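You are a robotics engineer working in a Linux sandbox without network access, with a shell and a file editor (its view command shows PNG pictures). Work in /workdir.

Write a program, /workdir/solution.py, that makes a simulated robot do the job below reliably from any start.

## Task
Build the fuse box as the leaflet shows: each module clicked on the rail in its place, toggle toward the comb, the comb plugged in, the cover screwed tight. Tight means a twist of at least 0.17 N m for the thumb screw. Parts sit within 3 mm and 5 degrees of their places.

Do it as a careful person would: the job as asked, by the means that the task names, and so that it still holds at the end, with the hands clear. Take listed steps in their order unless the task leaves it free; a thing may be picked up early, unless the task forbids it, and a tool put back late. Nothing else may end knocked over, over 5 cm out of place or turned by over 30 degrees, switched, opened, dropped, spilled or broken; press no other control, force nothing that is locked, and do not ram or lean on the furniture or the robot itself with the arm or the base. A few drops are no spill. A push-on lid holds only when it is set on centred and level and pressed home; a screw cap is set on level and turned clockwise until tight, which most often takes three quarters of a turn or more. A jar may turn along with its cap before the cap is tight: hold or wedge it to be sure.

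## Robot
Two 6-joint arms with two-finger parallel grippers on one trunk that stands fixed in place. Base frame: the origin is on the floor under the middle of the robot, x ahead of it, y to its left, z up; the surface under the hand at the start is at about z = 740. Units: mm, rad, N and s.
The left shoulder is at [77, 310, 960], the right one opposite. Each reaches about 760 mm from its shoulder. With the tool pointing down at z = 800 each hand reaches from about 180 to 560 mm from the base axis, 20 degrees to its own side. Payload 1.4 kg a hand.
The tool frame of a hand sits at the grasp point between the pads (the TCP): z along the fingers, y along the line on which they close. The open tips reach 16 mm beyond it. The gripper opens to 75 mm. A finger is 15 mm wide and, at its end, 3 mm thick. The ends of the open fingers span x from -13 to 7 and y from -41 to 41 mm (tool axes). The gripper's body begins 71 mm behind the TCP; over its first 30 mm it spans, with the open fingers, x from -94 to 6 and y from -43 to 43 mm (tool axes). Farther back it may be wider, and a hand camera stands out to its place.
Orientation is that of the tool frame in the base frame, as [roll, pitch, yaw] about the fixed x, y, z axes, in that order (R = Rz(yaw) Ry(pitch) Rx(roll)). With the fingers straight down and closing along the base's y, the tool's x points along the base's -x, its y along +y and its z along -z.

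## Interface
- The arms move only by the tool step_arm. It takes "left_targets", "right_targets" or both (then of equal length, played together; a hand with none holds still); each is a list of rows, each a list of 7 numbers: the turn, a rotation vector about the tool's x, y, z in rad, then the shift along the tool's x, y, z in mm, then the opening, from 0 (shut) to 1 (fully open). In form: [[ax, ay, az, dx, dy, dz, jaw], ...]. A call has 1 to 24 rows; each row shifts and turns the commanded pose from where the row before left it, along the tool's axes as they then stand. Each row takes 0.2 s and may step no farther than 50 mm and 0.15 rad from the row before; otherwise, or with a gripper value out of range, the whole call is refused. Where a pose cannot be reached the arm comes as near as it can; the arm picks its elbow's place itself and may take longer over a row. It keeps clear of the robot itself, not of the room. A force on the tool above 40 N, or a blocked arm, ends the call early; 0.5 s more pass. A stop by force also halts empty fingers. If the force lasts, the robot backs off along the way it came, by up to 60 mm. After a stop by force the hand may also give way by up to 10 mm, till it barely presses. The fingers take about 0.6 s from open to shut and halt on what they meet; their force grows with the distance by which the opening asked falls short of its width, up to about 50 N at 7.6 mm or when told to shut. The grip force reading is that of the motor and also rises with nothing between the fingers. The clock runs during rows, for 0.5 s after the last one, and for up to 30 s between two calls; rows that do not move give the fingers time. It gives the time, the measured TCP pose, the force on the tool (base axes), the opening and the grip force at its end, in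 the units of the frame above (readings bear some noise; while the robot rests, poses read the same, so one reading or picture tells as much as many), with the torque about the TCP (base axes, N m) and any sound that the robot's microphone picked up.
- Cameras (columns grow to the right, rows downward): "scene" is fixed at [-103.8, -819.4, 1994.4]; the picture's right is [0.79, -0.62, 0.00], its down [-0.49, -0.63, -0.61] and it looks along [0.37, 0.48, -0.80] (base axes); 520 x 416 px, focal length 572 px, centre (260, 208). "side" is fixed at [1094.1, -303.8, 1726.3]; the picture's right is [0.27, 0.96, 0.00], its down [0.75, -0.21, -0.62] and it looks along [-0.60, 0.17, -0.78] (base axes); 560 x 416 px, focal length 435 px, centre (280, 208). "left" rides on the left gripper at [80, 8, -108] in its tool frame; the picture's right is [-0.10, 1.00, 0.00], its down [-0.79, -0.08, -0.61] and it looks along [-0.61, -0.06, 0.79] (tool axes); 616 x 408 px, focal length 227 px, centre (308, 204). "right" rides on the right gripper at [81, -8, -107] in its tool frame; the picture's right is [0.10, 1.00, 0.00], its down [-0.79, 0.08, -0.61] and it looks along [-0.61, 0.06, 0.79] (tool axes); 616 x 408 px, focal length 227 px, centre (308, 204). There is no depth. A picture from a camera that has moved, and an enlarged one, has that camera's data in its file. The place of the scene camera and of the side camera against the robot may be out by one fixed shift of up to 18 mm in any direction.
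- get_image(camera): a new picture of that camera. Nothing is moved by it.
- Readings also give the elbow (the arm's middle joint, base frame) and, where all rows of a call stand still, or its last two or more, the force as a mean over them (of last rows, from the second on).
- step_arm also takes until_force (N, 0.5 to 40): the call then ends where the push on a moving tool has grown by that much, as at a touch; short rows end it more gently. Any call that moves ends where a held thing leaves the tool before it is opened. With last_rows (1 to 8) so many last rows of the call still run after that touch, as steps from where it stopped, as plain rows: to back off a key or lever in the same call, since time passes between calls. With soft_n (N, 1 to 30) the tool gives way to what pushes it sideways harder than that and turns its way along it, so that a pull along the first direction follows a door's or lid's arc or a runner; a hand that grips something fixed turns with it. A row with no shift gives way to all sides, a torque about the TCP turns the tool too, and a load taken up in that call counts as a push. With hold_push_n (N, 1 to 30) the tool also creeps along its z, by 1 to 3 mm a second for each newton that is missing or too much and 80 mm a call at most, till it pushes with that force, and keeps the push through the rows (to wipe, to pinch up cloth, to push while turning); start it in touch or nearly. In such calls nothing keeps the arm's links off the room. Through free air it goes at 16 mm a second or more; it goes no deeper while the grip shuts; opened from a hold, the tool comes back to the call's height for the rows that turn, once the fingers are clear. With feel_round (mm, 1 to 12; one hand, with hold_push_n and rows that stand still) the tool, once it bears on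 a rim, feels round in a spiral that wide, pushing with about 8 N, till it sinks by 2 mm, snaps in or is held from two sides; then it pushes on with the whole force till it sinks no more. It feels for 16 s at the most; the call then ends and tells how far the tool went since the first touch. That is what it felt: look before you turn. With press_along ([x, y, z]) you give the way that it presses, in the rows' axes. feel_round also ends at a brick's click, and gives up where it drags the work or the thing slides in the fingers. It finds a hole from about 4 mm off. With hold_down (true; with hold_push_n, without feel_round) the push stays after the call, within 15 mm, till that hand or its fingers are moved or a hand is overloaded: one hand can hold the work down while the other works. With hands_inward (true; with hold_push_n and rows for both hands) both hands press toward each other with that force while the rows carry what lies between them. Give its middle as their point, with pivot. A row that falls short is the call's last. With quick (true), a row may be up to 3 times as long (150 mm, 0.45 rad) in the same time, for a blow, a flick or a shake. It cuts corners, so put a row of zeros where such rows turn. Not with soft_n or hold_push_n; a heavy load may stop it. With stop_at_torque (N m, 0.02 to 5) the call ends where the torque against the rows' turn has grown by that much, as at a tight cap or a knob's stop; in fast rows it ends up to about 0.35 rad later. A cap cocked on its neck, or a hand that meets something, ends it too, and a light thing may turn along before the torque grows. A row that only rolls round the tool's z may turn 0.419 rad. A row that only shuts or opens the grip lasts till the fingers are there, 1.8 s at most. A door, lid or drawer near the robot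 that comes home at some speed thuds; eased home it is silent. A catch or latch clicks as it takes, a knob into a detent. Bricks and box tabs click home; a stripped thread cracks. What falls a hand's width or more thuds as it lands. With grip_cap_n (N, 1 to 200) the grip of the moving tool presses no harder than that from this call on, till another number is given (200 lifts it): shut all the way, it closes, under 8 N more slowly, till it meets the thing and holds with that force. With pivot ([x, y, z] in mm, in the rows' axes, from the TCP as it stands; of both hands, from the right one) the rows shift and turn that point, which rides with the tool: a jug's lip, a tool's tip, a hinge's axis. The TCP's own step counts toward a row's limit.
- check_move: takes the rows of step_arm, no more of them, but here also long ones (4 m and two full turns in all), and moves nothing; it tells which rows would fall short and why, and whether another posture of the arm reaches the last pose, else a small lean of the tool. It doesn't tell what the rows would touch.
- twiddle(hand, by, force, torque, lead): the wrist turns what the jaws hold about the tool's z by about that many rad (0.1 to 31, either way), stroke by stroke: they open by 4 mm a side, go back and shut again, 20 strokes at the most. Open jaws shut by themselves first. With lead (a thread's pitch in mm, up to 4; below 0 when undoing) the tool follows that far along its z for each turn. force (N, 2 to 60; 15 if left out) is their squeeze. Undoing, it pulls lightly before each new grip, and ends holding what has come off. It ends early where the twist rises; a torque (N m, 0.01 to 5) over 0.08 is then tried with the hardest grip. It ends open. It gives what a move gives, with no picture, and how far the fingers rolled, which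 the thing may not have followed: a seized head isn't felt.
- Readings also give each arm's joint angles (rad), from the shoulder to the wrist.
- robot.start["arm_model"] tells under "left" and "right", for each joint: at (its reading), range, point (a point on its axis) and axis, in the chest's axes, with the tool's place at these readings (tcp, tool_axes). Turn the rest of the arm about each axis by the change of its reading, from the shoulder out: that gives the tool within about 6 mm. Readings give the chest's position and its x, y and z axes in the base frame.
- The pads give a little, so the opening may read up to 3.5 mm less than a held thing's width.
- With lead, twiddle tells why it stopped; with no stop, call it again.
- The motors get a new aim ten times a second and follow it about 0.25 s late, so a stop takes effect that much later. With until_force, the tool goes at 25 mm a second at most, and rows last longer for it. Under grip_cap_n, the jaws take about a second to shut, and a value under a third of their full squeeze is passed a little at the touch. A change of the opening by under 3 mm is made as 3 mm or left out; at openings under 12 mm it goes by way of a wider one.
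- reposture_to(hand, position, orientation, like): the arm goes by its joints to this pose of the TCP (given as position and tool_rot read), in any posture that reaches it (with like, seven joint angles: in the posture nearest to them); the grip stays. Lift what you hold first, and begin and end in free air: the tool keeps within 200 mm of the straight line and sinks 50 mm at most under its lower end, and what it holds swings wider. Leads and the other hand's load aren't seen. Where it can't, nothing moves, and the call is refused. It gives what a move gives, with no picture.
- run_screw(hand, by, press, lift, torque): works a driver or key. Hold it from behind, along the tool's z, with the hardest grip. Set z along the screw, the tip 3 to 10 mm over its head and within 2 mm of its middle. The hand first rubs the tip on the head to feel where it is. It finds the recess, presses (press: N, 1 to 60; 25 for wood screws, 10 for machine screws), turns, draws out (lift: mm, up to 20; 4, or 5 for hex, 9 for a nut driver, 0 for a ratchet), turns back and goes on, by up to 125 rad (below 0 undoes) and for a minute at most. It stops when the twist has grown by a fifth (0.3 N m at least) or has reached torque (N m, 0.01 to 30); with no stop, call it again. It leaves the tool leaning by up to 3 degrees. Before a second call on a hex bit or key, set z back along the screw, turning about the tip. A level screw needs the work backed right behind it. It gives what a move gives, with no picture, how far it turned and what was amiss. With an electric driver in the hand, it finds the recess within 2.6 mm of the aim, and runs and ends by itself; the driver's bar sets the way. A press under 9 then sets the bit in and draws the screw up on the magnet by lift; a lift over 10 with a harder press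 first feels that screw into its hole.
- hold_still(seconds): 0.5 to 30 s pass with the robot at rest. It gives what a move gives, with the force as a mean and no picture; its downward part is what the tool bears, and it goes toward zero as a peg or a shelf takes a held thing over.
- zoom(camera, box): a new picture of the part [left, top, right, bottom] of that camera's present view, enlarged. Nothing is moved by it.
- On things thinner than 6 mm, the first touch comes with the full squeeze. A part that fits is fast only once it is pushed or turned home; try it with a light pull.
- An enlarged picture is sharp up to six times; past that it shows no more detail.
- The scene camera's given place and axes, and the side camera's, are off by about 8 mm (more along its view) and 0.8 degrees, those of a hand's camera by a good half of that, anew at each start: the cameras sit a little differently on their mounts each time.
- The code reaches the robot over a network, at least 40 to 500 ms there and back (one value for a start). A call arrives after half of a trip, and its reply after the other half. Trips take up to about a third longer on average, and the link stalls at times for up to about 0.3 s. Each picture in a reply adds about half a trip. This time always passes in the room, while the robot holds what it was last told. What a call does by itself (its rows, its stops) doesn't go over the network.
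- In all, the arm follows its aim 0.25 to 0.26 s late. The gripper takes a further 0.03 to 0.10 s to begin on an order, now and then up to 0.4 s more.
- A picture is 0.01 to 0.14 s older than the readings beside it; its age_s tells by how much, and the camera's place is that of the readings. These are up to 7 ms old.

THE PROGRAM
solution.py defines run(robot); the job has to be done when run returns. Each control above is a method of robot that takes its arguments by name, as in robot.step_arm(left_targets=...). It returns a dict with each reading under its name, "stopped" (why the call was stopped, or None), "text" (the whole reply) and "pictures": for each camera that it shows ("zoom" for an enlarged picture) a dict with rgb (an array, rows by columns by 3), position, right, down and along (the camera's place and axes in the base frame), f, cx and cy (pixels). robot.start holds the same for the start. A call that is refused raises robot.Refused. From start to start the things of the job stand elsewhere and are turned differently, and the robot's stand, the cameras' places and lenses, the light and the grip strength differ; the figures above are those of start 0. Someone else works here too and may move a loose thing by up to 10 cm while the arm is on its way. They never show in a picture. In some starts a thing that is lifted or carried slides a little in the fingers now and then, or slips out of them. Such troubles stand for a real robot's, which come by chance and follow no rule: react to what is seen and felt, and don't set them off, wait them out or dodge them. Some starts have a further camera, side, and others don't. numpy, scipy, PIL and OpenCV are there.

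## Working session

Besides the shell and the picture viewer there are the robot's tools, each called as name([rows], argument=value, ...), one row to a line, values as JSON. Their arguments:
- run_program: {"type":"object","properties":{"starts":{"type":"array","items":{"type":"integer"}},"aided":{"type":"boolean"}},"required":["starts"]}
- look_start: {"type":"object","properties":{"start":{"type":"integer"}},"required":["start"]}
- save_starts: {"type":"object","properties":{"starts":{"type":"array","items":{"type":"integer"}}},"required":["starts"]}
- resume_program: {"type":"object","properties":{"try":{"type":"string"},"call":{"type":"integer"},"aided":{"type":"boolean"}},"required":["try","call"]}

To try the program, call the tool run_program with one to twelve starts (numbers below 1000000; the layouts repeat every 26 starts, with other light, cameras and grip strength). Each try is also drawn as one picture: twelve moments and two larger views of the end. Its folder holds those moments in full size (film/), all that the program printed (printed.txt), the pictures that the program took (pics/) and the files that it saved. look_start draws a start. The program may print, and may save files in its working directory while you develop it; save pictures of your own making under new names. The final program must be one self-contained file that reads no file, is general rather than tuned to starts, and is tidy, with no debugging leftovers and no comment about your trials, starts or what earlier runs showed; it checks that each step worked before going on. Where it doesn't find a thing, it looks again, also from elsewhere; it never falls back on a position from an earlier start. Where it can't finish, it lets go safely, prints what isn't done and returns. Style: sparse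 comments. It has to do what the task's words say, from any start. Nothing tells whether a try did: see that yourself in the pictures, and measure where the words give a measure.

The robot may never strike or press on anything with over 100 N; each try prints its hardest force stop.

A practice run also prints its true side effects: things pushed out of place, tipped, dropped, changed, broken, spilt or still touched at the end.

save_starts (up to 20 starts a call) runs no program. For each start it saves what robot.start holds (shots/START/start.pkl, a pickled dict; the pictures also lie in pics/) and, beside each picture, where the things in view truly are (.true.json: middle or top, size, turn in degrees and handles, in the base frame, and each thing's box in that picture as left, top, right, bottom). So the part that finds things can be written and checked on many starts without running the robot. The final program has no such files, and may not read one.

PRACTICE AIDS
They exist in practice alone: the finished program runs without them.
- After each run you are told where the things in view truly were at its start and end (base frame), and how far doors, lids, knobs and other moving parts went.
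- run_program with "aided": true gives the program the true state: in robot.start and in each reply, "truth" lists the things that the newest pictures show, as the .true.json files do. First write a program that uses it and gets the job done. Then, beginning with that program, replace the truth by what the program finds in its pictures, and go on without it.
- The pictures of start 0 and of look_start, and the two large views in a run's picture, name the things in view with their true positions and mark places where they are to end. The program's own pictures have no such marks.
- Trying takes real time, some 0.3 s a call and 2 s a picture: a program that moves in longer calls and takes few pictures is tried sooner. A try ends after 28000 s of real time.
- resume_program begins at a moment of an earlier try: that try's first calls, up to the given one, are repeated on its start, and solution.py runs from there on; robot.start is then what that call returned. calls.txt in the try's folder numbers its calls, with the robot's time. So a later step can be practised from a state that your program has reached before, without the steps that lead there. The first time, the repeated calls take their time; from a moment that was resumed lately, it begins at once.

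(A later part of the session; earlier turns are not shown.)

```bash
cd /workdir/w/src; sed -n 330,600p f_scene.py
```

```text
                    guess.weight[:3, :3] += np.outer(T[:3, 2], T[:3, 2]) / 0.01 ** 2
                    guess.weight[3:, 3:] += T[:3, :2] @ T[:3, :2].T / (0.01 * DEG) ** 2
                fit([(own, shape, guess, others)], reach)
                T = guess.T
            found.append((agreement(own, shape, T, others)[0] - penalty, T))

        for mm, slid in ((3, 0), (8, 0), (6, 7), (6, 13))[:2 if by_handle else 4]:
            if mm == 3 or max(f[0] for f in found) < (0.3 if shape is SCREW else 0.45 if slid else 1.0):
                attempt(shift(*-slid * arm.T[2, :3]) @ arm.grasp, mm, (mm + 2 * slid) / 500)
        score, T = max(found, key=lambda f: f[0])
        for x in LENGTHWISE[1:] if shape is COVER and score < 0.62 else ():
            attempt(T @ shift(x=x), 5, 0.04)
        score, T = max(found, key=lambda f: f[0])
        print("held", arm.part.name, before, score, pose_error(T, arm.grasp) * [1, 1, 1, 57, 57, 57])
        if score > 0.28:
            arm.grasp = T

    @staticmethod
    def see_offered(view, back, T, mm):
        """Fits a part that one hand holds out to the other, together with each hand's fingers in the other's view.
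        Returns the score and the part's pose."""
        taker, giver, shape = view.arm, back.arm, back.arm.part.shape
        M, hand, tips = inv(giver.mount) @ giver.grasp, inv(giver.mount), fingers(taker.width)
        holder = Shape([s.moved(hand) for s in fingers(giver.width).solids])
        offer = Shape([s.moved(M) for s in shape.solids] + holder.solids)

        def sights(eye, part=None):
            back.eye, own, other = eye, [(PALM, eye.T @ hand, 2.0)], [(PALM, taker.T, 2.0)]
            held = [(shape, part.T if part else eye.T @ M, 1.0)]
            if part is None:
                return [(view, offer, eye, own), (back, tips, Guess(taker.T), held + other)]
            return [(view, shape, part, own + [(holder, eye.T, 1.0)]), (back, tips, Guess(taker.T), held + other),
                    (view, holder, eye, held + own), (back, shape, part, other + [(tips, taker.T, 1.0)])]

        def attempt(reaches, *guesses):
            for reach in reaches:
                fit(sights(*guesses), reach)
            scores = [agreement(v, s, guess.T, others)[0] for v, s, guess, others in sights(*guesses)]
            return scores[0] + 0.5 * sum(scores[1:]), scores, [guess.T for guess in guesses]

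        expected, about = T @ inv(M), apply(M, shape.middle)
        starts = [expected] + (shifted_guesses(view, offer, expected, mm, (0,), []) if mm > 6 else [])
        rigid = max((attempt((min(mm, 8), 3), Guess(expected, 5, 2, about, start)) for start in starts), key=lambda f: f[0])[2][0]
        found = [attempt((6, 2), Guess(rigid, 5, 2, about), Guess(rigid @ M, 6, 4, shape.middle, rigid @ shift(*depth * unit(about)) @ M))
                 for depth in (0, -7, 7, -14)]
        _, scores, (back.eye.T, seen) = max(found, key=lambda f: f[0])
        giver.grasp = giver.mount @ inv(back.eye.T) @ seen
        snap(view, [(shape, seen, []), (holder, back.eye.T, [])], "offered")
        snap(back, [(tips, taker.T, []), (shape, seen, [])], "offered")
        print("offered", *scores, pose_error(seen, T) * [1, 1, 1, 57, 57, 57], pose_error(seen, back.eye.T @ M) * [1, 1, 1, 57, 57, 57])
        return max(scores[0], min(scores[1:])), seen

    def search(self, view, thing, uv, mm, others, rests, level=TABLE + 6):
        """For each way of lying, the best pose of a thing whose mark shows near a pixel, with its score."""
        shape, point, tries = thing.shape, thing.mark[1], []
        finder = Finder(view, shape, view.on_level(uv, level + point[2]), mm)
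        for rank, rest in enumerate(rests):
            for R in thing.turns(rest):
                T = thing.resting(R, (0, 0), level)
                mark = apply(T, point)
                score, T = finder.slide(shift(*view.on_level(uv, mark[2]) - mark) @ T, others)
                tries.append((score, rank, T))
        tries.sort(key=lambda t: -t[0])
        found = []
        for rank in [r for r in range(len(rests)) if r < len(thing.rests) or r in list(dict.fromkeys(t[1] for t in tries))[:8]]:
            own = [T for score, r, T in tries if r == rank and score > max(0.04, (0.75 if rank else 0.55) * tries[0][0])]
            fits = [self.fit_resting(view, thing, T, np.clip(shape.radius / 8, 3, 14), others) for T in own[:2 if rank else 4]]
            for _, T in sorted(fits, key=lambda f: -f[0])[:1 if rank else 2]:
                score, T = self.fit_resting(view, thing, T, 3, others)
                if 0.2 < score < 0.45:
                    score, T = self.fit_leaning(view, thing, T, others)
                found.append((score, 0.04 * min(rank, 2), T))
        return found

    def sightings(self, views, thing, others):
        """Patches that may be a thing's mark and that no known thing accounts for, the best seen first."""
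        paint, point, least, most = thing.mark
        known = [(s, T, 3.0) for s, T, _ in others if s not in (BREAKER_BOARD, COVER_BOARD)]
        out = []
        for view in views:
            for uv, area in view.blobs(paint):
                p = view.on_level(uv, TABLE + 6 + point[2])
                scale, ray = view.scale(p), unit(p - view.eye.T[:3, 3])
                if not (120 < p[0] < 800 and abs(p[1]) < 740 and least < area / scale ** 2 < most):
                    continue
                if view.inside(uv) and not view.hidden(1.5 * apply(inv(view.eye.T), [p]), known)[0]:
                    rim = view.project(p + min(thing.shape.radius, 110) * np.array([X, -X, Y, -Y, 0.5 * Z, 0 * Z]))
                    shown = view.inside(rim) & ~view.hidden(view.rays(rim) * 400, [])
                    out.append((min(scale, 2.4) * ray[2] ** 2 * shown.mean() ** 2, view, uv, p))
        return sorted(out, key=lambda s: -s[0])

    @staticmethod
    def shown_at(view, thing, others, T=None):
        """The pose of a thing as one view shows it."""
        guess = Guess(thing.T if T is None else T, (5, 5, 3), 0.8, thing.shape.middle)
        fit([(view, thing.shape, guess, others)], 7)
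        return guess.T

    def support(self, views, thing, T, others):
        """How well all views together bear out a pose."""
        total, weight = 0.0, 0.35
        for view in views:
            outline = Outline(view, thing.shape, T, others)
            if outline.count > 15:
                score, count = agreement(view, thing.shape, self.shown_at(view, thing, others, T), others)
                share = min(1.0, count / 120) * min(1.0, view.scale(T[:3, 3]) / 1.7) * outline.shown
                share *= view.inside(view.project(apply(T, thing.shape.skin))).mean()
                total, weight = total + share * score, weight + share
        return total / weight - self.sinking(thing, T)

    def weigh(self, views, thing, found, others):
        """The pose among those found in one view that all views bear out best, with its score."""
        top = max((score for score, _, _ in found), default=0)
        return max([(self.support(views, thing, T, others) - penalty, T) for score, penalty, T in found
                    if score > max(0.28, top - 0.1) and clearance([(thing.shape, shift(z=4) @ T)], others) > -5],
                   key=lambda f: f[0], default=(0.0, None))

    def accept(self, views, thing, score, T, others):
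        if score > 0.2:
            thing.T = T
            if thing.twin is not None and sum(thing.reversal(view, self.shown_at(view, thing, others), others) for view in views) > 0.1:
                thing.T = thing.T @ thing.twin
        print("detect", thing.name, round(score, 2), T is not None and (apply(T, thing.shape.middle), T[2, :3]))
        return score

    def detect(self, views, thing, rests=None):
        """Finds a part in any of the views. Returns how well they show it."""
        others, best, tried = self.solids([thing], 1.0), (0.0, None), []
        for _, view, uv, p in self.sightings(views, thing, others)[:16]:
            near = [v for v, q in tried if np.linalg.norm(p - q) < 32]
            if view in near or len(near) > 2:
                continue
            tried.append((view, p))
            found = self.search(view, thing, uv, 16, others, rests or thing.rests)
            best = max(best, self.weigh(views, thing, found, others), key=lambda f: f[0])
            if best[0] > 0.42:
                break
        return self.accept(views, thing, *best, others)

    def rummage(self, views, thing):
        """Finds a part that has fallen and may lie any way round, also in the box or on other things."""
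        others = self.solids([thing], 1.0)
        best = (0.0, None) if thing.T is None else (self.support(views, thing, thing.T, others) + 0.02, thing.T)
        around = thing.last + np.array(list(itertools.product((-45, 0, 45), (-45, 0, 45), [0])))
        tops = [apply(T, s.corners)[:, 2].max() for s, T, _ in others if s is not TRUNK and s.distance(apply(inv(T), around * [1, 1, 0] + [0, 0, TABLE + 60]), 30).min() < 25]
        levels = [self.ground(around).max() + 5] + [top - 12 for top in [max(tops, default=0)] if top > self.ground(around).max() + 35]
        tries = [(view, uv, 20, TABLE + 10) for _, view, uv, _ in self.sightings(views, thing, others)[:3]]
        tries += [(view, view.project([*thing.last[:2], level + 15]), 85, level) for view in views[:3] for level in levels]
        for view, uv, mm, level in tries:
            if best[0] < 0.42 and view.inside(uv):
                found = self.search(view, thing, uv, mm, others, thing.rests + ANY_WAY[thing.shape is SCREW], level)
                best = max(best, self.weigh(views, thing, found, others), key=lambda f: f[0])
        return self.accept(views, thing, *best, others)

    def recheck(self, view, near):
        """Forgets the loose parts near a place that a view should show and does not."""
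        for thing in self.parts:
            if thing.T is not None and self.place_of(thing) is thing.T and not thing.fast:
                others = self.solids([thing], 1.0)
                outline = Outline(view, thing.shape, thing.T, others)
                if np.linalg.norm((thing.middle - near)[:2]) < 190 and outline.count > 50 and outline.shown > 0.5:
                    score = agreement(view, thing.shape, self.shown_at(view, thing, others), others)[0]
                    if score < 0.3 and self.track(view, thing, 12) < 0.3:
                        thing.lose(thing.T)

    def sweep(self, views, thing, near, facing, others):
        """The likeliest poses, view by view, of a large thing that stands on the table near a place."""
        near = np.array([*near[:2], TABLE + BOARD])
        for view in views:
            if view.inside(view.project(near), -100):
                finder = Finder(view, thing.shape, near, 50)
                tries = [finder.slide(thing.resting(rot(Z * (facing + deg * DEG)), near[:2] + (x, y)), others)
                         for x, y, deg in itertools.product((-80, 0, 80), (-80, 0, 80), range(-20, 21, 5))]
                for _, T in sorted(tries, key=lambda f: -f[0])[:4]:
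                    yield view, T

    def detect_box(self, views):
        best = 0.35
        for near in itertools.product((620, 400), (0, -200, 200)):
            for view, T in self.sweep(views, self.box, near, -math.pi / 2, []):
                score, guess = self.fit_box(view, T, 14, [])
                if score > best:
                    best, self.box.T = score, levelled(guess.T)
            if self.box.T is not None:
                break
        print("detect box", round(best, 2))

    def detect_board(self, views, board, near):
        others = self.solids([board], 1.0)
        found = [self.fit_resting(view, board, self.fit_resting(view, board, T, 14, others)[1], 5, others)
                 for view, T in self.sweep(views, board, near, heading(self.box.T[:3, 0]), others)]
        found = [(self.support(views, board, T, others), T) for _, T in sorted(found, key=lambda f: -f[0])[:6]]
        score, T = max(found, key=lambda f: f[0], default=(0, None))
        if score > 0.15:
            board.T = levelled(T)
        print("detect", board.name, round(score, 2))

    def refine(self, views, thing):
        """Fits a known part anew in the view that shows it best."""
        others = self.solids([thing], 1.0)
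        self.track(max(views, key=lambda v: Outline(v, thing.shape, thing.T, others, most=2000).count), thing)

    def balance(self, views):
        """Takes the colour cast out of each camera, by the white floor of the box."""
        floor = apply(self.box.T, list(itertools.product(range(-95, 96, 5), (-60, -50, -40, 15, 22), [FLOOR])))
        for arm in self.arms:
            own, colours = [v for v in views if v.arm is arm], [np.zeros((0, 3))]
            for view in own:
                uv = view.project(floor)
                uv = uv[view.inside(uv) & ~view.hidden(apply(inv(view.eye.T), floor), [])].astype(int)
                colours.append(view.rgb[uv[:, 1], uv[:, 0]])
            colours = np.vstack(colours)
            colours = colours[colours.max(axis=1) < 240]
            if len(colours) > 40:
                white = np.median(colours, axis=0)
                arm.gains = np.array([0.96, 1.005, 1.035]) * white.mean() / white
            for view in own:
                view.balance(arm.gains)

    def calibrate(self, views):
        """Takes in the clearest sights of the box first, since a poor one may be a false fit."""
        waiting = list(views)
        for least in (0.47, 0.37):
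            for view in list(waiting):
                view.arm.aim_view(view)
                if not view.inside(view.project(self.box.middle), -50) or self.see_box(view, 15, least) is not None:
                    waiting.remove(view)
        for view in views:
            view.arm.aim_view(view)

    def detect_all(self, views):
        """Looks for everything that is not yet known."""
        tall = [t for t in [self.cover] + self.breakers if t.T is None]
        for thing in tall:
            self.detect(views, thing, thing.rests[:1])
        for board, on_it in zip(self.boards, (self.breakers, [self.cover])):
            middles = [t.middle for t in on_it if t.T is not None]
            if board.T is None and middles:
                self.detect_board(views, board, np.mean(middles, axis=0) + 50 * (Y if len(on_it) == 1 else X))
        for thing in tall:
            if thing.T is not None:
                self.refine(views, thing)
        for thing in self.parts:
            if thing.T is None:
                self.detect(views, thing, thing.rests[:2] if thing in self.bars else None)
```

```bash
cd /workdir/w/src; cat h_job.py
```

```text
from g_plan import *

# ---------------------------------------------------------------- moving parts about

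class Handler:
    """Finds parts, and picks them up, sets them down and passes them from hand to hand."""

    GRIP, NARROW = 48.0, 4.0
    SCANS = ((-25, 270, 1000, 0, 45), (-5, 310, 1090, 20, 45), (30, 410, 1030, 15, 45), (-5, 380, 1040, 15, -45))
    MORE_SCANS = ((35, 300, 1030, 0, -30), (-45, 330, 1040, 10, -40), (-30, 450, 1020, 25, 0), (10, 470, 1020, 25, 0), (0, 220, 1030, 0, 0))

    def __init__(self, robot):
        self.scene = Scene(robot)
        self.planner = Planner(self.scene)
        self.arms = self.scene.arms

    def other(self, arm):
        return self.arms[arm is self.arms[0]]

    def holder(self, thing):
        return next((arm for arm in self.arms if arm.part is thing), None)

    def check_hold(self, arm):
        """A part that slips may be gone, or may still hang on by a thinner piece."""
        if arm.part and arm.width < max(arm.held_width - 2.5, 0.4 * arm.held_width):
            thing = arm.part
            thing.lose(arm.T @ arm.grasp)
            arm.grasp, arm.pinch, arm.held_width = shift(*-17 * arm.T[2, :3]) @ arm.grasp, None, arm.width
            if arm.width < 1.5:
                arm.part = None
            raise Trouble(f"the {thing.name} slipped in the fingers")

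    def travel(self, arm, T, jaw=None, exact=False):
        arm.jaw = arm.jaw if jaw is None else jaw
        path = self.planner.route(arm, arm.kin.reach(T, arm.offset))
        if path is None:
            raise Trouble("found no free way")
        stop = arm.follow(path)
        self.check_hold(arm)
        if stop:
            raise Trouble("the arm was stopped on its way")
        if exact:
            arm.resync(arm.aim)

    def slide(self, arm, T, mm=12.0):
        stop = arm.slide(T, mm)
        self.check_hold(arm)
        if stop:
            raise Trouble("the arm was stopped")

    def creep(self, arm, T, mm=5.0):
        """A straight move close to things, in legs too short for the hand to press hard on one."""
        start = arm.T
        legs = math.ceil(gap(start, T)[0] / 17 + 1e-6)
        for k in range(1, legs + 1):
            leg, way = blend(start, T, k / legs), unit(T[:3, 3] - start[:3, 3])
            for _ in range(2):
                self.slide(arm, leg, mm)
                behind = (arm.nearest(leg)[:3, 3] - arm.T[:3, 3]) @ way
                if not 9 < behind < 14:
                    break
            if behind > 9:
                print("blocked", behind, arm.force)
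                arm.slide(shift(*-12 * way) @ arm.T, mm)
                raise Trouble("something was in the way")

    def park(self, arm):
        T = pointing((240, arm.sign * 480, 1020), arm.sign * 45, 5, 0)
        if gap(arm.T, T)[0] > 40:
            self.travel(arm, T)

    @staticmethod
    def vantage(arm, point, roll, distance, tilt=0):
        """A tool pose from which the hand camera looks at a point."""
        for tilt in range(tilt, 60, 2):
            T = pointing((0, 0, 0), heading(point - arm.kin.points[0]) / DEG, tilt, roll * arm.sign)
            T[:3, 3] = point - T[:3, :3] @ (unit((-0.35, 0, 1)) * distance + arm.mount[:3, 3])
            if arm.kin.inverse(T, arm.offset)[1] > 0.1:
                return T
        return pointing(arm.kin.points[0] + 260 * unit((point - arm.kin.points[0]) * [1, 1, 0]) + 110 * Z,
                        heading(point - arm.kin.points[0]) / DEG, 0, roll * arm.sign)

    def scans(self, places, arms=None):
        views = []
        for arm in arms or self.arms:
            self.park(self.other(arm))
            for facing, r, z, tilt, roll in places:
                p = arm.kin.points[0] * [1, 1, 0] + rot(Z * facing * arm.sign * DEG) @ (r, 0, z)
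                self.travel(arm, pointing(p, facing * arm.sign, tilt, roll * arm.sign), self.NARROW)
                views.append(arm.scan())
        return views

    def survey(self):
        scene = self.scene
        for arm in self.arms:
            arm.resync(arm.motors)
            arm.find_mount()
        views, close = self.scans(self.SCANS), []
        scene.detect_box(views)
        if scene.box.T is None:
            views += self.scans(self.MORE_SCANS)
            scene.detect_box(views)
        if scene.box.T is None:
            raise Trouble("the box was not found")
        for arm in self.arms[::-1]:
            self.park(self.other(arm))
            for roll, distance, tilt in ((-60, 280, 15), (0, 460, 20), (55, 280, 22)):
                self.travel(arm, self.vantage(arm, scene.box.middle, roll, distance, tilt))
                close.append(arm.look(apply(scene.box.T, BOX.corners), 45))
        scene.calibrate(close + views)
        scene.balance(close + views)
        scene.detect_all(views)
        if any(thing.T is None for thing in scene.parts):
            views += self.scans(self.MORE_SCANS)
            scene.calibrate(views)
            scene.detect_all(views)

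    def free_arm(self, point):
        arm = self.arms[int(point[1] < 0)]
        return self.other(arm) if arm.part else arm

    def missing(self):
        return [t for t in self.scene.parts if self.scene.place_of(t) is None]

    def find(self, thing):
        """Looks for a part around where it last was, and then everywhere. Also checks on its neighbours."""
        scene, views = self.scene, []
        if thing.T is not None:
            thing.lose(thing.T)
        if thing.last is not None:
            near = np.append(thing.last[:2], scene.ground(thing.last[None]) + 15)
            arm = self.free_arm(near)
            self.park(self.other(arm))
            for roll, distance in ((0, 340), (65, 330), (-65, 330)):
                self.travel(arm, self.vantage(arm, near, roll, distance), self.NARROW)
                views.append(arm.scan())
                scene.recheck(views[-1], near)
                thing.T = None
                if scene.detect(views, thing) > 0.38 and not self.missing():
                    return
            for lost in [thing] + [t for t in self.missing() if t is not thing and t.last is not None]:
                if lost is thing or scene.detect(views, lost) < 0.38:
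                    scene.rummage(views, lost)
        for places in (self.SCANS, self.MORE_SCANS):
            if thing.T is None:
                views += self.scans(places)
                if scene.detect(views, thing) < 0.3 and thing.last is not None:
                    scene.rummage(views, thing)
        if thing.T is None:
            raise Trouble(f"the {thing.name} was not found")

    def view_of(self, arm, thing, border=12.0):
        return arm.look(apply(self.scene.place_of(thing), thing.shape.corners), border, 1.6 if thing.shape is SCREW else 4)

    def has_room(self, arm, thing, G, width):
        grounded = copy.copy(thing)
        self.scene.put_on_ground(grounded)
        obstacles = self.planner.obstacles(arm, [thing], alone=True)
        return np.isfinite(self.planner.fits(arm, grounded.T @ G, width, obstacles, arm.jaw - width, tight=0.2))

    def pick(self, thing, step):
        """Picks a part up. Returns False, with the part untouched, where it does not lie as the step assumed."""
        scene, arm, table = self.scene, step.arm, self.planner.grasps(thing)
        planned, G, width = thing.T, inv(thing.T) @ step.tool, table.width[step.pinch]
        self.park(self.other(arm))
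        obstacles = self.planner.obstacles(arm)
        before = max((shift(z=up) @ step.tool @ shift(z=up - 75) for up in (0, 15, 30)),
                     key=lambda T: clearance(self.planner.limbs(arm, arm.kin.reach(T, arm.offset)), obstacles, 10))
        self.travel(arm, before, self.planner.opening(step.tool, width, 16, (thing.shape, thing.T)), True)
        for border, mm, back in ((35, 25, 30), (12, 5, 26)):
            view = self.view_of(arm, thing, border)
            if border > 12:
                scene.track_around(view, thing)
            if scene.track(view, thing, mm) < 0.3:
                self.slide(arm, shift(z=40) @ arm.T @ shift(z=-20))
                self.find(thing)
                return False
            thing.T = min((thing.T @ S for S in thing.spins), key=lambda T: gap(T, planned)[1])
            if thing.shape is SCREW:
                thing.T[:3, :3] = swing(planned[:3, 2], thing.T[:3, 2]) @ planned[:3, :3]
            far, angle = gap(thing.T @ G, step.tool)
            if far > 14 or angle > 12 * DEG or not self.has_room(arm, thing, G, width):
                return False
            if border > 12:
                self.slide(arm, thing.T @ G @ shift(z=-back))
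        goal = arm.nearest(thing.T @ G)
        fine = min(1.2, (arm.jaw - width) / 7)
        arm.settle(goal @ shift(z=-26), fine, 3, 1.5)
        self.creep(arm, goal @ shift(z=-10), 6)
        arm.settle(goal @ shift(z=-10), fine, 2, 1.5, tries=2)
        self.creep(arm, goal, 4)
        arm.settle(goal, 1.2, 1.2, 1.5, tries=2)
        print("at grasp", pose_error(goal, arm.T) * [1, 1, 1, 57, 57, 57])
        self.close(arm, thing, step.pinch, thing.T)
        self.slide(arm, shift(z=15) @ arm.T, 5)
        self.slide(arm, shift(z=45) @ arm.T)
        self.see_grip(arm)
        return True

    def close(self, arm, thing, pinch, T):
        """Shuts the fingers on a part at a pose, and takes the part to have lined up with them."""
        table, jaw = self.planner.grasps(thing), arm.jaw
        if arm.grip(0, grip_cap_n=self.GRIP):
            arm.grip(0)
        print("closed", thing.name, arm.width, "of", table.width[pinch])
        if not max(0.8, table.width[pinch] - 4.5) < arm.width < table.width[pinch] + 7:
            arm.grip(jaw if arm.width > 3 else self.NARROW)
            self.slide(arm, arm.T @ shift(z=-45))
            raise Trouble(f"the fingers missed the {thing.name}")
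        M, point = inv(arm.T) @ T, table.point[pinch]
        M = turn(rotvec(swing(M[:3, :3] @ table.G[pinch, :3, 1], Y)), apply(M, point)) @ M
        arm.part, arm.pinch, arm.held_width, arm.grasp = thing, pinch, arm.width, shift(y=-apply(M, point)[1]) @ M

    def see_grip(self, arm):
        """Looks at the held part. Returns False if it proves to be the other way round."""
        thing, view = arm.part, self.view_of(arm, arm.part, 15)
        self.scene.see_held(view)
        if not thing.is_reversed(view, arm.T @ arm.grasp):
            return True
        arm.grasp = arm.grasp @ thing.twin
        table = self.planner.grasps(thing)
        off = np.array([gap(G, inv(arm.grasp)) for G in table.G]) @ (1, 60)
        arm.pinch = int(np.argmin(off + 10 * np.abs(table.width - table.width[arm.pinch])))
        self.scene.see_held(view)
        return False

    def lower(self, arm, goal, beyond):
        """Goes down to a tool pose and on until something bears the hand."""
        arm.settle(shift(z=7) @ goal, 0.8, 2, 1, tries=3)
        for depth in np.arange(0, beyond + 1, 3.5):
            arm.follow(arm.line(shift(z=-depth) @ goal, 2.5, start=shift(z=min(7, 3.5 - depth) if depth else 7) @ goal), free=False)
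            if arm.T[2, 3] - goal[2, 3] > 3.5 - depth:
                break

    def release(self, arm, wider=14.0, back=45.0):
        thing = arm.part
        arm.relax()
        thing.T, arm.part = arm.T @ arm.grasp, None
        arm.grip(min(75, arm.held_width + 0.5 + wider))
        arm.send([arm.aim], still=1)
        self.slide(arm, arm.T @ shift(z=-18), 5)
        if back > 18:
            self.slide(arm, arm.T @ shift(z=18 - back))

    def put_down(self, arm):
        """Gets rid of a part that is held in a way that leads nowhere."""
        thing, tool = arm.part, self.planner.landing(arm)
        if tool is None:
            raise Trouble(f"found no place to put the {thing.name} down")
        print("put down", thing.name, tool[:3, 3], tilt_of(tool))
        if np.linalg.norm((tool - arm.T)[:2, 3]) > 8 or gap(tool, arm.T)[1] > 10 * DEG:
            self.park(self.other(arm))
            self.travel(arm, shift(z=35) @ tool)
        if arm.T[2, 3] > tool[2, 3] + 14:
            self.slide(arm, shift(z=14) @ tool, 8)
        self.lower(arm, shift(z=5) @ tool, 18)
        self.release(arm)
        thing.lose(thing.T)

    def set_down(self, step):
        arm, thing = step.arm, step.arm.part
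        self.park(self.other(arm))
        self.travel(arm, shift(z=35) @ step.end @ inv(arm.grasp), exact=True)
        if not self.see_grip(arm):
            return False
        goal = step.end @ inv(arm.grasp)
        self.creep(arm, shift(z=9) @ goal, 8)
        self.lower(arm, goal, 18)
        print("set down", thing.name, pose_error(goal, arm.T) * [1, 1, 1, 57, 57, 57])
        self.release(arm)
        if self.scene.track(self.view_of(arm, thing, 30), thing, 10) < 0.3:
            self.find(thing)
        return True

    def hand_over(self, step, after):
        scene, giver, taker, thing = self.scene, step.arm, after.arm, step.arm.part
        table = self.planner.grasps(thing)
        self.park(taker)
        self.travel(giver, step.end @ inv(giver.grasp))
        if not self.see_grip(giver):
            return
        T, G = giver.T @ giver.grasp, table.G[after.pinch]
        near = [(thing.shape, T), (fingers(giver.width), giver.T), (HAND, giver.T)]
        jaw = max(np.minimum(75, table.width[after.pinch] + np.array([14, 20, 26])),
                  key=lambda jaw: clearance([(fingers(jaw), T @ G @ shift(z=-back)) for back in (0, 15)], near, 14))
        self.travel(taker, T @ G @ shift(z=-65), float(jaw), True)
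        for mm, back in ((14, 28), (4, 24)):
            shown = [np.vstack([apply(part, thing.shape.corners), apply(hand, fingers(taker.width).corners[:32])])
                     for part, hand in ((T, taker.T), (giver.T @ giver.grasp, giver.T @ giver.grasp @ inv(T) @ taker.T))]
            score, T = scene.see_offered(taker.look(shown[0], mm + 10), giver.look(shown[1], mm + 10), T, mm)
            if score < 0.25:
                self.slide(taker, taker.T @ shift(z=-40))
                raise Trouble(f"the {thing.name} was not seen in the other hand")
            self.slide(taker, T @ G @ shift(z=-back), 8)
        taker.settle(T @ G @ shift(z=-24), 1, 1, 1.2)
        self.creep(taker, T @ G, 4)
        taker.settle(T @ G, 0.8, 0.8, 1.2, tries=3)
        self.close(taker, thing, after.pinch, T)
        self.release(giver, 8)
        self.check_hold(taker)
        self.see_grip(taker)
        self.park(giver)

    def unblock(self, thing):
        """Moves away a part that leaves no room to take hold of another. Returns whether there was one."""
        planner = self.planner
        blockers = [t for t in self.scene.parts if t is not thing and t.T is not None and not (t.seated or t.fast)]
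        far = {t: clearance([(t.shape, t.T)], [(thing.shape, thing.T)], 280) for t in blockers}
        blockers = sorted((t for t in blockers if far[t] < 280), key=far.get)
        steps = planner.chain(thing, without=blockers)
        if steps is None:
            return False
        for spared in blockers[::-1]:
            fewer = [t for t in blockers if t is not spared]
            blockers, steps = (fewer, other) if (other := planner.chain(thing, without=fewer)) else (blockers, steps)
        arm, tool = steps[0].arm, steps[0].tool
        hand = [body for back in (0, 75) for body in planner.limbs(arm, arm.kin.reach(tool @ shift(z=-back), arm.offset))]
        zone = [(shape, T, 0) for shape, T in hand + [(Shape([block(110, 110, (-60, 200), "any")]), pose(thing.middle))]]
        for blocker in blockers:
            if planner.chain(blocker, zone):
                print("unblock", blocker.name, [t.name for t in blockers])
                self.bring(blocker, zone)
                return True
        return False

    def swap(self, thing):
        """Exchanges a part for a loose one of the same kind, if there is one."""
        for twin in self.scene.parts:
            if twin is not thing and twin.shape is thing.shape and twin.T is not None and not (twin.seated or twin.fast):
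                thing.T, twin.T, thing.shunned, twin.shunned = twin.T, thing.T, twin.shunned, thing.shunned
                return True
        return False

    def look_closely(self, thing):
        arm = self.free_arm(thing.middle)
        self.park(self.other(arm))
        self.travel(arm, self.vantage(arm, thing.middle, 0, 200 + thing.shape.radius), 30)
        view = self.view_of(arm, thing, 60)
        self.scene.track_around(view, thing)
        if self.scene.track(view, thing, 20) < 0.3:
            self.find(thing)

    def bring(self, thing, keep_clear=None):
        """Gets a part into a grip in which it can be fitted, or sets it down out of the way. Returns the last step."""
        remedies = [self.look_closely] + [self.swap] * (keep_clear is None)
        for _ in range(14):
            if thing.T is None and not self.holder(thing):
                self.find(thing)
            steps = self.planner.chain(thing, keep_clear, thing.shunned)
            print("chain", thing.name, steps and [f"{s.arm.name} {self.planner.grasps(thing).width[s.pinch]} {s.kind}" for s in steps])
            if steps is None and self.holder(thing):
                self.put_down(self.holder(thing))
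                continue
            if steps is None:
                if remedies:
                    remedies.pop(0)(thing)
                elif not self.unblock(thing):
                    if self.planner.bold:
                        raise Trouble(f"found no way to handle the {thing.name}")
                    self.planner.bold = True
                continue
            step = steps[0]
            if not self.holder(thing):
                thing.shunned.append((step.arm, step.pinch))
                if self.pick(thing, step):
                    self.planner.bold = False
                thing.shunned.pop()
            elif step.kind == "air":
                self.hand_over(step, steps[1])
            elif step.kind == "fit":
                return step
            elif self.set_down(step) and len(steps) == 1:
                return step
        raise Trouble(f"could not get a good grip on the {thing.name}")


# ---------------------------------------------------------------- bringing the box within reach

class Mover(Handler):
    WALL = np.array([0, -83.5, 35.0])
    station = None

    def corridor(self, station):
        return [(BOX, blend(self.scene.box.T, station, t), 0) for t in np.linspace(0.15, 1, 8)]

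    def blockers(self, station):
        return [t for t in self.scene.things[1:] if t.T is not None and not t.seated
                and clearance([(t.shape, t.T)], self.corridor(station)) < (8 if t in self.scene.boards else 12)]

    def choose_station(self):
        """The place for the box within reach of both hands that needs the least cleared away."""
        def cost(station):
            blockers = self.blockers(station)
            return (sum(100 if t in self.scene.boards else 3 if t in self.scene.screws else 2 for t in blockers)
                    + abs(station[1, 3] - 20) / 25 + abs(station[0, 3] - 335) / 15)
        return min((pose((x, y, TABLE), rot(-Z * math.pi / 2)) for x in (335, 350, 365) for y in range(-40, 71, 10)), key=cost)

    def hold_on_box(self, station):
        """An arm and a grasp on the box's near wall, and the way that it can draw the box."""
        planner, box = self.planner, self.scene.box
        obstacles = planner.obstacles(self.arms[0], [box], alone=True)
        for share in (1.0, 0.75, 0.5, 0.3):
            way, options = [blend(box.T, station, t) for t in np.linspace(0, share, 5)], []
            for arm, tilt, lean, flip in itertools.product(self.arms, range(-45, 46, 5), (0, 5, 10, 15, 20), (1, -1)):
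                G = turn(Y * tilt * DEG, self.WALL) @ turn(X * lean * DEG, self.WALL) @ tool_pose(self.WALL + 9 * Z, -Z, Y * flip)
                options.append((planner.strain(arm, np.array(way) @ G, TABLE + 17).max() + abs(tilt) / 30 + lean / 6, arm, G))
            for cost, arm, G in sorted(options, key=lambda o: o[0]):
                if cost < np.inf and all(planner.fits(arm, T @ G, 3, obstacles, 24) < np.inf for T in way[::-1]):
                    return arm, G, way
        raise Trouble("found no way to take hold of the box")

    def drag_box(self, station):
        scene, box = self.scene, self.scene.box
        arm, G, way = self.hold_on_box(station)
        self.park(self.other(arm))
        self.travel(arm, box.T @ G @ shift(z=-70), 27)
        seen = scene.see_box(arm.look(), 12)
        if seen is None or gap(seen, way[0])[0] > 20:
            return
        self.slide(arm, seen @ G @ shift(z=-25))
        arm.settle(seen @ G @ shift(z=-25), 2, 3, 2)
        self.creep(arm, seen @ G, 6)
        arm.grip(0, grip_cap_n=35)
        print("box wall", arm.width)
        for T in way[1:]:
            if arm.follow(arm.line(T @ G, 15), free=False):
                break
        box.T = levelled(arm.T @ inv(G))
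        scene.calibration.forget_box()
        arm.relax()
        arm.grip(27)
        self.slide(arm, arm.T @ shift(z=-40))
        self.slide(arm, shift(z=70) @ arm.T, 20)
        scene.see_box(arm.look(), 25)

    def station_box(self):
        """Draws the box to where the hands can work on it from straight above."""
        scene = self.scene
        if self.station is not None and gap(scene.box.T, self.station)[0] < 40 and gap(scene.box.T, self.station)[1] < 12 * DEG:
            return
        station = self.station = self.choose_station()
        for _ in range(12):
            far, angle = gap(scene.box.T, station)
            print("box at", scene.box.T[:2, 3], heading(scene.box.T[:3, 0]) / DEG, "station", station[:2, 3])
            if far < 20 and angle < 6 * DEG:
                return
            blockers = [t for t in self.blockers(station) if t in scene.parts]
            if blockers:
                self.bring(blockers[0], self.corridor(station))
            else:
                self.drag_box(station)
        raise Trouble("the box could not be drawn near")
```

```bash
cd /workdir/w/src; cat i_build.py
```

```text
from h_job import *

# ---------------------------------------------------------------- the job

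class Job(Mover):
    PUSHES = (8, 13, 18, 22, 26, 30)
    TWIST = 0.32
    surveyed, reviews, doubted = False, 0, ()

    def sight(self, arm):
        """Looks at the held part and its place. Returns the tool pose that would put it there."""
        thing = arm.part
        goal = (self.box_under_cover(arm) if thing is self.scene.cover else self.box_under_part(arm)) @ thing.goal
        if thing.shape is SCREW:
            held = arm.T @ arm.grasp
            goal[:3, :3] = swing(held[:3, 2], goal[:3, 2]) @ held[:3, :3]
        return min((goal @ S @ inv(arm.grasp) for S in thing.spins), key=lambda T: gap(T, arm.T)[1])

    def box_under_part(self, arm):
        scene, thing = self.scene, arm.part
        wide = arm.look()
        B = scene.see_box(wide)
        if B is None:
            raise Trouble("the box was not seen")
        both = np.vstack([apply(T, thing.shape.corners) for T in (B @ thing.goal, arm.T @ arm.grasp)])
        view = arm.look(both, 14, 1.8 if thing.shape is SCREW else 3.0)
        scene.see_held(view)
        seen = Guess(scene.box.T, 2.0, 0.3, apply(thing.goal, thing.shape.middle), B)
        fit([(v, scene.assembly, seen, scene.loose(1.0)) for v in (wide, view)], 2)
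        snap(view, [(scene.assembly, seen.T, scene.loose(1.0))], "sight")
        return seen.T

    def box_under_cover(self, arm):
        """The held cover hides the box, but for the modules that show dimly through its window."""
        scene = self.scene
        wide, view = arm.look(), arm.look(apply(arm.T @ arm.grasp, WINDOW), 14, 3.0)
        scene.see_held(wide)
        held = Guess(arm.T @ arm.grasp, 1.0, 0.4, WINDOW.mean(axis=0))
        fit([(v, COVER, held, []) for v in (wide, view)], 2)
        arm.grasp = inv(arm.T) @ held.T
        light = view.sample(view.project(apply(held.T, np.linspace(WINDOW[0], WINDOW[-1], 60)[5:-5, None]))).max(axis=-1)
        view.balance(view.gains * np.clip(140 / np.percentile(light, 80), 1, 3.5))
        others, found = scene.loose(1.0), []
        for mm in (3, 9):
            seen = Guess(scene.box.T, 4, (0.5, 0.5, 0.8), (0, RAIL_Y, SEAT + NOSE))
            for reach in (mm, 2):
                fit([(view, scene.assembly, seen, others)], reach)
            found.append((agreement(view, scene.assembly, seen.T, others), seen.T))
        (score, count), B = max(found, key=lambda f: f[0])
        print("under cover", score, count, np.percentile(light, 80), held.offset() * [1, 1, 1, 57, 57, 57], seen.offset() * [1, 1, 1, 57, 57, 57])
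        snap(view, [(scene.assembly, B, others), (COVER, held.T, [])], "sight")
        if score < 0.3 or count < 40:
            raise Trouble("the box was not seen under the cover")
        return B

    @staticmethod
    def miss(arm, goal):
        """Where the held part is against its place: shift and turn in base axes."""
        return pose_error(arm.T @ arm.grasp, goal @ arm.grasp)

    def align(self, arm, goal, height, aside=(0, 0, 0), tolerance=0.6, arc=0.0):
        """Brings the held part to a height over its place, by sight. Returns the tool pose that puts it there."""
        lift = arm.arc(arc) @ shift(z=height) @ shift(*self.scene.box.T[:3, :3] @ aside)
        deg = min(0.6, 50 / arm.part.shape.radius) if arm.part.shape is not SCREW else 1.5
        for _ in range(4):
            arm.settle(lift @ goal, tolerance, 1.0, deg, arm.grasp[:3, 3], tries=4)
            self.check_hold(arm)
            goal = self.sight(arm)
            miss = self.miss(arm, arm.nearest(lift @ goal, arm.grasp[:3, 3]))
            print("aligned", height, miss * [1, 1, 1, 57, 57, 57])
            if np.abs(miss[:2]).max() < 1.6 * tolerance and miss[2] > -3 and np.abs(miss[3:]).max() < 1.7 * deg * DEG:
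                break
        if np.abs(miss[:3]).max() > 4.5:
            raise Trouble(f"the {arm.part.name} could not be lined up with its place")
        return goal

    def approach(self, step, height, aside=(0, 0, 0)):
        arm = step.arm
        self.park(self.other(arm))
        self.travel(arm, shift(z=height + 30) @ step.end @ inv(arm.grasp), exact=True)
        if not self.see_grip(arm):
            raise Trouble(f"the {arm.part.name} is held the wrong way round")
        goal = self.sight(arm)
        above = shift(z=height + 1) @ shift(*self.scene.box.T[:3, :3] @ aside) @ goal
        if np.linalg.norm((above - arm.T)[:2, 3]) > 30:
            raise Trouble("the box has been moved")
        if gap(shift(z=29) @ above, arm.T)[0] > 7:
            self.slide(arm, shift(z=29) @ above, 8)
        self.creep(arm, above, 8)
        return goal

    def feed(self, arm, goal, rim, bottom=-3.0):
        """Lowers the held part in short steps until it is borne. Returns its height over its place."""
        wanted = self.miss(arm, goal)[2]
        while wanted > bottom:
            wanted -= 2.5
            arm.follow(arm.line(shift(z=wanted) @ goal, 3), free=wanted > rim)
            self.check_hold(arm)
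            print("  feed", wanted, self.miss(arm, goal) * [1, 1, 1, 57, 57, 57], arm.force)
            if self.miss(arm, goal)[2] > wanted + 5:
                break
        return self.miss(arm, goal)[2]

    def press(self, arm, forces):
        """Pushes down ever harder until something clicks. Returns whether it did."""
        base, arm.heard = arm.aim, ""
        for force in forces:
            stop = arm.push(-force * Z, base)
            print("  press", force, self.miss(arm, self.scene.box.T @ arm.part.goal @ inv(arm.grasp))[:3], arm.force)
            if stop or arm.heard:
                break
        if not stop:
            arm.send([base])
        return bool(arm.heard)

    def enter(self, arm, goal, rim, depth, ways=(Y, -Y, X, -X), click=False):
        """Gets the held part past the rim of its place, down to a depth or until it clicks. Where it stays on the rim, tries beside."""
        for k, aside in enumerate([0 * Y, 0 * Y] + [mm * way for mm in (0.8, 1.5) for way in ways]):
            goal = self.align(arm, goal, rim, aside, 0.5, 3.0)
            arm.dip(5.5)
            print("  dip", aside, self.miss(arm, goal) * [1, 1, 1, 57, 57, 57], arm.force)
            if self.feed(arm, goal, rim) > min(depth, rim - 2.5):
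                if self.press(arm, (3, 6)) and click:
                    return goal
                goal = self.sight(arm)
                print("  stuck", self.miss(arm, goal) * [1, 1, 1, 57, 57, 57])
            height = self.miss(arm, goal)[2]
            if click and height < (rim + 1 if k else depth) and self.press(arm, self.PUSHES):
                return goal
            if not click and height < depth:
                return goal
            self.slide(arm, shift(z=rim + 5) @ goal, 3)
            if click and self.miss(arm, goal)[2] < rim:
                self.feed(arm, goal, rim)
                if self.press(arm, self.PUSHES):
                    return goal
        raise Trouble(f"the {arm.part.name} would not go into its place")

    def locate(self, arm, thing, B, guesses):
        """Fits a part near its place in the box. Returns how well it shows, and its shift and turn from that place."""
        others = self.scene.loose(1.0, [thing]) + [(self.scene.assembly, B, 0.0)]
        view = arm.look(apply(B @ thing.goal, thing.shape.corners), 25, 1.6 if thing.shape is SCREW else 3)
        found = []
        for T in guesses:
            guess = Guess(T, (0.8, 0.8, 3) if thing.shape is SCREW else 3, 2, thing.shape.middle)
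            fit([(view, thing.shape, guess, others)], 4)
            found.append((agreement(view, thing.shape, guess.T, others)[0], guess.T))
        score, thing.T = max(found, key=lambda f: f[0])
        middle = shift(*thing.shape.middle)
        off = min((pose_error(thing.T @ middle, B @ thing.goal @ S @ middle) for S in thing.spins), key=lambda e: np.linalg.norm(e[3:]))
        if -6 < off[2] < 0:  # it cannot lie deeper than its seat, and one view tells depth poorly
            ray = thing.middle - view.eye.T[:3, 3]
            off[:3] -= ray * off[2] / ray[2]
        print("inspect", thing.name, score, off * [1, 1, 1, 57, 57, 57])
        snap(view, [(thing.shape, thing.T, others)], "inspect")
        return score, off[:3], np.linalg.norm(off[3:5 if thing.shape is SCREW else 6])

    def see_box(self, arm):
        B = self.scene.see_box(arm.look(apply(self.scene.box.T, BOX.corners), 30))
        if B is None:
            raise Trouble("the box was not seen")
        return B

    def inspect(self, arm, thing, mm=2.6):
        """Checks by sight that a part sits in its place, and counts it as fitted if so."""
        self.scene.seat(thing, False)
        B = self.see_box(arm)
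        score, off, angle = self.locate(arm, thing, B, (B @ thing.goal, thing.T))
        if score < 0.25 and not thing.fast:
            thing.lose(thing.T)
        if score < 0.25 or np.linalg.norm(off) > mm or angle > 4 * DEG:
            raise Trouble(f"the {thing.name} does not sit in its place")
        self.scene.seat(thing)

    def review(self, thing):
        """Checks a part once more, from a new point of view each time."""
        self.reviews += 1
        thing.T = self.scene.box.T @ thing.goal
        arm = self.free_arm(thing.middle)
        self.park(self.other(arm))
        self.travel(arm, self.vantage(arm, thing.middle, (0, 50, -50)[self.reviews % 3], 190 + 1.2 * thing.shape.radius), 40)
        self.inspect(arm, thing, 3.0)

    def fit_bar(self, step):
        arm, thing, rim = step.arm, step.arm.part, SOCKET_TOP - FLOOR
        self.enter(arm, self.approach(step, rim + 4), rim, 4)
        self.press(arm, (5, 10))
        self.release(arm, 8)
        self.inspect(arm, thing)

    def fit_module(self, step):
        """Comes down a little clear of the neighbour, closes up to it and clicks the module on the rail."""
        arm, thing, rim = step.arm, step.arm.part, RAIL_TOP - SEAT
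        if thing is self.scene.module:
            goal = self.approach(step, 26, 2.5 * X)
        else:
            goal = self.align(arm, self.approach(step, 85, 5 * X), 83, 5 * X, 1.0)
            self.creep(arm, shift(z=26) @ shift(*3 * self.scene.box.T[:3, 0]) @ goal, 6)
        goal = self.align(arm, goal, 25)
        self.creep(arm, shift(z=rim + 5) @ goal, 3)
        self.enter(arm, goal, rim, rim - 0.6, (Y, -Y), click=True)
        thing.fast = True
        self.release(arm, 8)
        self.inspect(arm, thing)

    def stand_comb(self, arm, tool):
        """Stands the comb on the modules between their holes, which tells its height and lean in the fingers."""
        self.feed(arm, tool, 0, -9)
        base = arm.aim
        if arm.push(-6 * Z, base) or arm.push(-11 * Z, base):
            raise Trouble("the arm was stopped")
        B = self.box_under_part(arm)
        T = inv(B) @ arm.T @ arm.grasp
        T = turn(rotvec(swing(T[:3, 0], T[:3, 0] * [1, 1, 0])), apply(T, COMB.middle)) @ T
        T[2, 3] = SEAT + SHOULDER
        print("stood", pose_error(B @ T, arm.T @ arm.grasp) * [1, 1, 1, 57, 57, 57], T[:3, 3])
        arm.grasp = inv(arm.T) @ B @ T
        arm.send([base])
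        self.slide(arm, shift(z=7) @ arm.T, 3)

    def fit_comb(self, step):
        arm, thing, between = step.arm, step.arm.part, -PITCH / 2 * X
        goal = self.align(arm, self.approach(step, PIN_HOLE + 8, between), PIN_HOLE + 6, between, 1.0)
        self.stand_comb(arm, shift(z=PIN_HOLE) @ shift(*self.scene.box.T[:3, :3] @ between) @ goal)
        goal = self.sight(arm)
        self.slide(arm, shift(z=PIN_HOLE + 5) @ goal, 3)
        self.enter(arm, goal, PIN_HOLE + 0.5, 3.5)
        self.press(arm, (5, 10))
        miss = self.miss(arm, self.sight(arm))
        print("plugged", miss * [1, 1, 1, 57, 57, 57])
        if miss[2] > 3.5:
            raise Trouble("the comb would not go into its place")
        self.release(arm, 8)
        self.inspect(arm, thing)

    def fit_cover(self, step):
        arm, thing, rim = step.arm, step.arm.part, WALL_TOP - step.arm.part.goal[2, 3]
        goal = self.align(arm, self.approach(step, 56), 56, tolerance=2.6)
        self.creep(arm, shift(z=19) @ goal, 6)
        goal = self.align(arm, goal, 18, tolerance=1.0)
        self.enter(arm, goal, rim, 3)
        self.release(arm, 8, 70)
        self.travel(arm, self.vantage(arm, self.scene.box.middle, 0, 380, 10))
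        self.inspect(arm, thing, 3.0)

    def fit_screw(self, step):
        arm, thing = step.arm, step.arm.part
        self.enter(arm, self.approach(step, SHAFT + 6), SHAFT, SHAFT - 5)
        self.press(arm, (4,))
        self.release(arm, 14)
        self.tighten(thing)

    @staticmethod
    def stroke(arm, point):
        """Tool poses over a point that roll the hand clockwise through most of its range."""
        T = pointing(point, heading(point - arm.kin.points[0]) / DEG, 0, 0)
        middle = arm.kin.inverse(T)[0][5] - arm.offset[5]
        return np.array([T @ turn(Z * (middle + angle)) for angle in np.linspace(-1.82, 1.82, 29)])

    def twist(self, arm, tools):
        """Rolls the gripped knob through tool poses. Returns the clockwise twist that the motors then give, or None without a hold."""
        stop = arm.follow([arm.kin.reach(T, arm.offset) for T in tools], free=False)
        if not 21 < arm.width < 27: print("knob width", arm.width)
        if stop:
            arm.grip(42)
        return float(arm.reply[arm.name + "_moment"][2]) if 20 < arm.width < 28 else None

    def regrip(self, arm, tools, force):
        """Lets go of the knob, rolls back through tool poses and takes hold again."""
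        arm.grip(42)
        arm.resync(arm.aim)
        if arm.follow([arm.kin.reach(shift(z=2) @ T, arm.offset) for T in tools]):
            raise Trouble("the arm was stopped")
        arm.settle(tools[-1], 1.2, 1.5, 1.5, tries=3)
        arm.grip(0, grip_cap_n=force)

    def tighten(self, thing):
        """Runs a screw down with a grip so light that it slips once the screw is home, then tightens it.
        The twist is counted beyond what the motors give while the screw still runs freely."""
        scene, grip = self.scene, (0, 0, SHAFT + 22.5)
        place = apply(scene.box.T @ thing.goal, grip)
        arm = max(self.arms, key=lambda a: a.kin.inverse(self.stroke(a, place), a.offset)[1].min())
        self.park(self.other(arm))
        self.travel(arm, shift(z=28) @ self.stroke(arm, place)[14], 42, True)
        B, off = self.see_screw(arm, thing)
        if not thing.fast and (off is None or not 2 < off[2] < 9.5):
            thing.lose(thing.T)
            raise Trouble("the thumb screw does not stand in its hole")
        thing.fast = True
        tools = self.stroke(arm, apply(B @ thing.goal, grip) + (0 if off is None else off * [0.5, 0.5, 0]))
        self.creep(arm, shift(z=2) @ tools[14], 6)
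        idle, tight, misses = [self.twist_in_air(arm, tools)], False, 0
        for k in range(18):
            self.regrip(arm, tools[::-1], 9)
            felt = [self.twist(arm, tools[1:21]), self.twist(arm, tools[21:])]
            print("stroke", k, felt, np.median(idle) * 100, pose_error(arm.T, tools[-1])[:3], arm.width)
            if None in felt:
                misses += 1
            elif np.mean(felt) < np.median(idle) + 0.07 and k < 13:
                idle += felt
            else:
                tight = self.twist_hard(arm, tools, np.median(idle))
            if tight or misses > 3:
                break
        arm.relax()
        arm.grip(42)
        self.slide(arm, shift(z=40) @ arm.T, 6)
        if tight:
            return self.inspect(arm, thing, 4.0)
        off = self.see_screw(arm, thing)[1]
        thing.fast = misses <= 3 if off is None else off[2] < 3.3
        raise Trouble("the thumb screw would not get tight")

    def see_screw(self, arm, thing):
        """The pose of the box, and the shift of a screw from its tight place, or None if it is not in its hole."""
        B = self.see_box(arm)
        score, off, _ = self.locate(arm, thing, B, [shift(z=z) @ B @ thing.goal for z in (0, 3, 6)])
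        return B, off if score > 0.25 and np.linalg.norm(off[:2]) < 4.5 else None

    def twist_hard(self, arm, tools, idle):
        """Turns with a firm grip, in small steps. Returns whether the screw is tight."""
        self.regrip(arm, tools[:15:-1], 24)
        for before, tool in zip(tools[16:], tools[17:]):
            twist = self.twist(arm, [blend(before, tool, 0.5), tool])
            print("  firm", twist and (twist - idle) * 100, pose_error(arm.T, tool)[:3])
            if twist is None or twist - idle > self.TWIST:
                return twist is not None
        return False

    def twist_in_air(self, arm, tools):
        """What the joints' friction alone makes the twist read."""
        arm.follow([arm.kin.reach(shift(z=2) @ T, arm.offset) for T in tools[15:]])
        return float(arm.reply[arm.name + "_moment"][2])

    def back_off(self, arm):
        """Draws a hand out from among things: a held part straight up, empty fingers back first."""
        arm.resync(arm.motors)
        arm.relax()
        if arm.part and arm.pinch is None:
            self.put_down(arm)
        if not arm.part and 1.5 < arm.width and arm.jaw < arm.width - 3:
            arm.grip(min(75, arm.width + 10))
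        for k in range(8):
            if self.planner.room(arm, arm.q, self.planner.obstacles(arm)) > 16:
                break
            may_click = arm.part in [self.scene.module] + self.scene.breakers
            try:
                move = self.slide if arm.part and not may_click else self.creep
                move(arm, shift(z=16) @ arm.T if arm.part or k > 1 else arm.T @ shift(z=-16), 5)
            except Trouble:
                if arm.part and may_click:
                    self.release(arm, 8)

    def find_box(self):
        """Makes sure of where the box stands."""
        scene = self.scene
        arm = self.free_arm(scene.box.middle)
        self.park(self.other(arm))
        self.travel(arm, self.vantage(arm, scene.box.middle, 0, 380))
        if scene.see_box(arm.look(), 25) is None:
            views, last = self.scans(self.SCANS, [arm]), scene.box.T
            scene.box.T = None
            scene.detect_box(views)
            if scene.box.T is None:
                scene.box.T = last
                raise Trouble("the box was not found")
            scene.calibration.forget_box()
            scene.calibrate(views)

    def install(self, thing):
        scene = self.scene
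        if not any(arm.part for arm in self.arms):
            self.station_box()
        if thing.fast:
            return self.tighten(thing) if thing in scene.screws else self.review(thing)
        if thing is scene.screws[0] and all(t.T is not None for t in scene.screws) and not self.holder(thing):
            if thing.middle[1] < scene.screws[1].middle[1]:
                self.swap(thing)
        step = self.bring(thing)
        if thing in scene.bars:
            self.fit_bar(step)
        elif thing in scene.screws:
            self.fit_screw(step)
        elif thing is scene.comb:
            self.fit_comb(step)
        elif thing is scene.cover:
            self.fit_cover(step)
        else:
            self.fit_module(step)

    def recover(self):
        """After a mishap: gets the hands clear, and looks whether the box and what lies loose in it have moved."""
        scene = self.scene
        for arm in sorted(self.arms, key=lambda a: a.part is None):
            self.back_off(arm)
        if scene.box.T is not None:
            self.find_box()
            self.doubted = [t for t in scene.bars + [scene.comb] if t.seated and not scene.cover.seated]

    def next_step(self):
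        """Does the next step of the leaflet. Returns False once none is left."""
        scene = self.scene
        if not self.surveyed:
            self.survey()
            self.surveyed = True
        thing = next((t for t in scene.parts if not t.seated), None)
        for arm in self.arms:
            if arm.part not in (None, thing):
                self.put_down(arm)
        if thing is scene.cover and thing.T is not None and clearance([(COVER, scene.place_of(thing))], [(BOX, scene.box.T)], 9) < 9:
            self.doubted = ()
        if thing is scene.cover and self.doubted and not self.holder(thing):
            self.review(self.doubted.pop())
        elif thing:
            self.install(thing)
        return thing is not None

    def build(self):
        """Fits the parts in the leaflet's order, and tries again after a mishap."""
        mishaps, shaken = collections.Counter(), False
        while max(mishaps.values(), default=0) < 8:
            stage = sum(t.seated for t in self.scene.parts)
            self.planner.mishaps = mishaps[stage]
            try:
                if shaken:
                    shaken = False
                    self.recover()
                if not self.next_step():
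                    return
            except Exception as why:
                if not isinstance(why, Trouble): print("TROUBLE crash", __import__("traceback").format_exc())
                print(f"TROUBLE Trying again: {why}.")
                mishaps[stage] += 1
                shaken = True

    def finish(self):
        """Puts down what is still held, takes the hands clear and tells what is not done."""
        for action, arm in itertools.product((self.put_down, self.back_off, self.park), self.arms):
            try:
                if arm.part or action != self.put_down:
                    action(arm)
            except Exception as why:
                print(f"TROUBLE While finishing: {why}.")
        left = [t.name for t in self.scene.parts if not t.seated]
        print("Not done: " + ", ".join(left) + "." if left else "The fuse box is built.")


def run(robot):
    job = Job(robot)
    job.build()
    job.finish()
```

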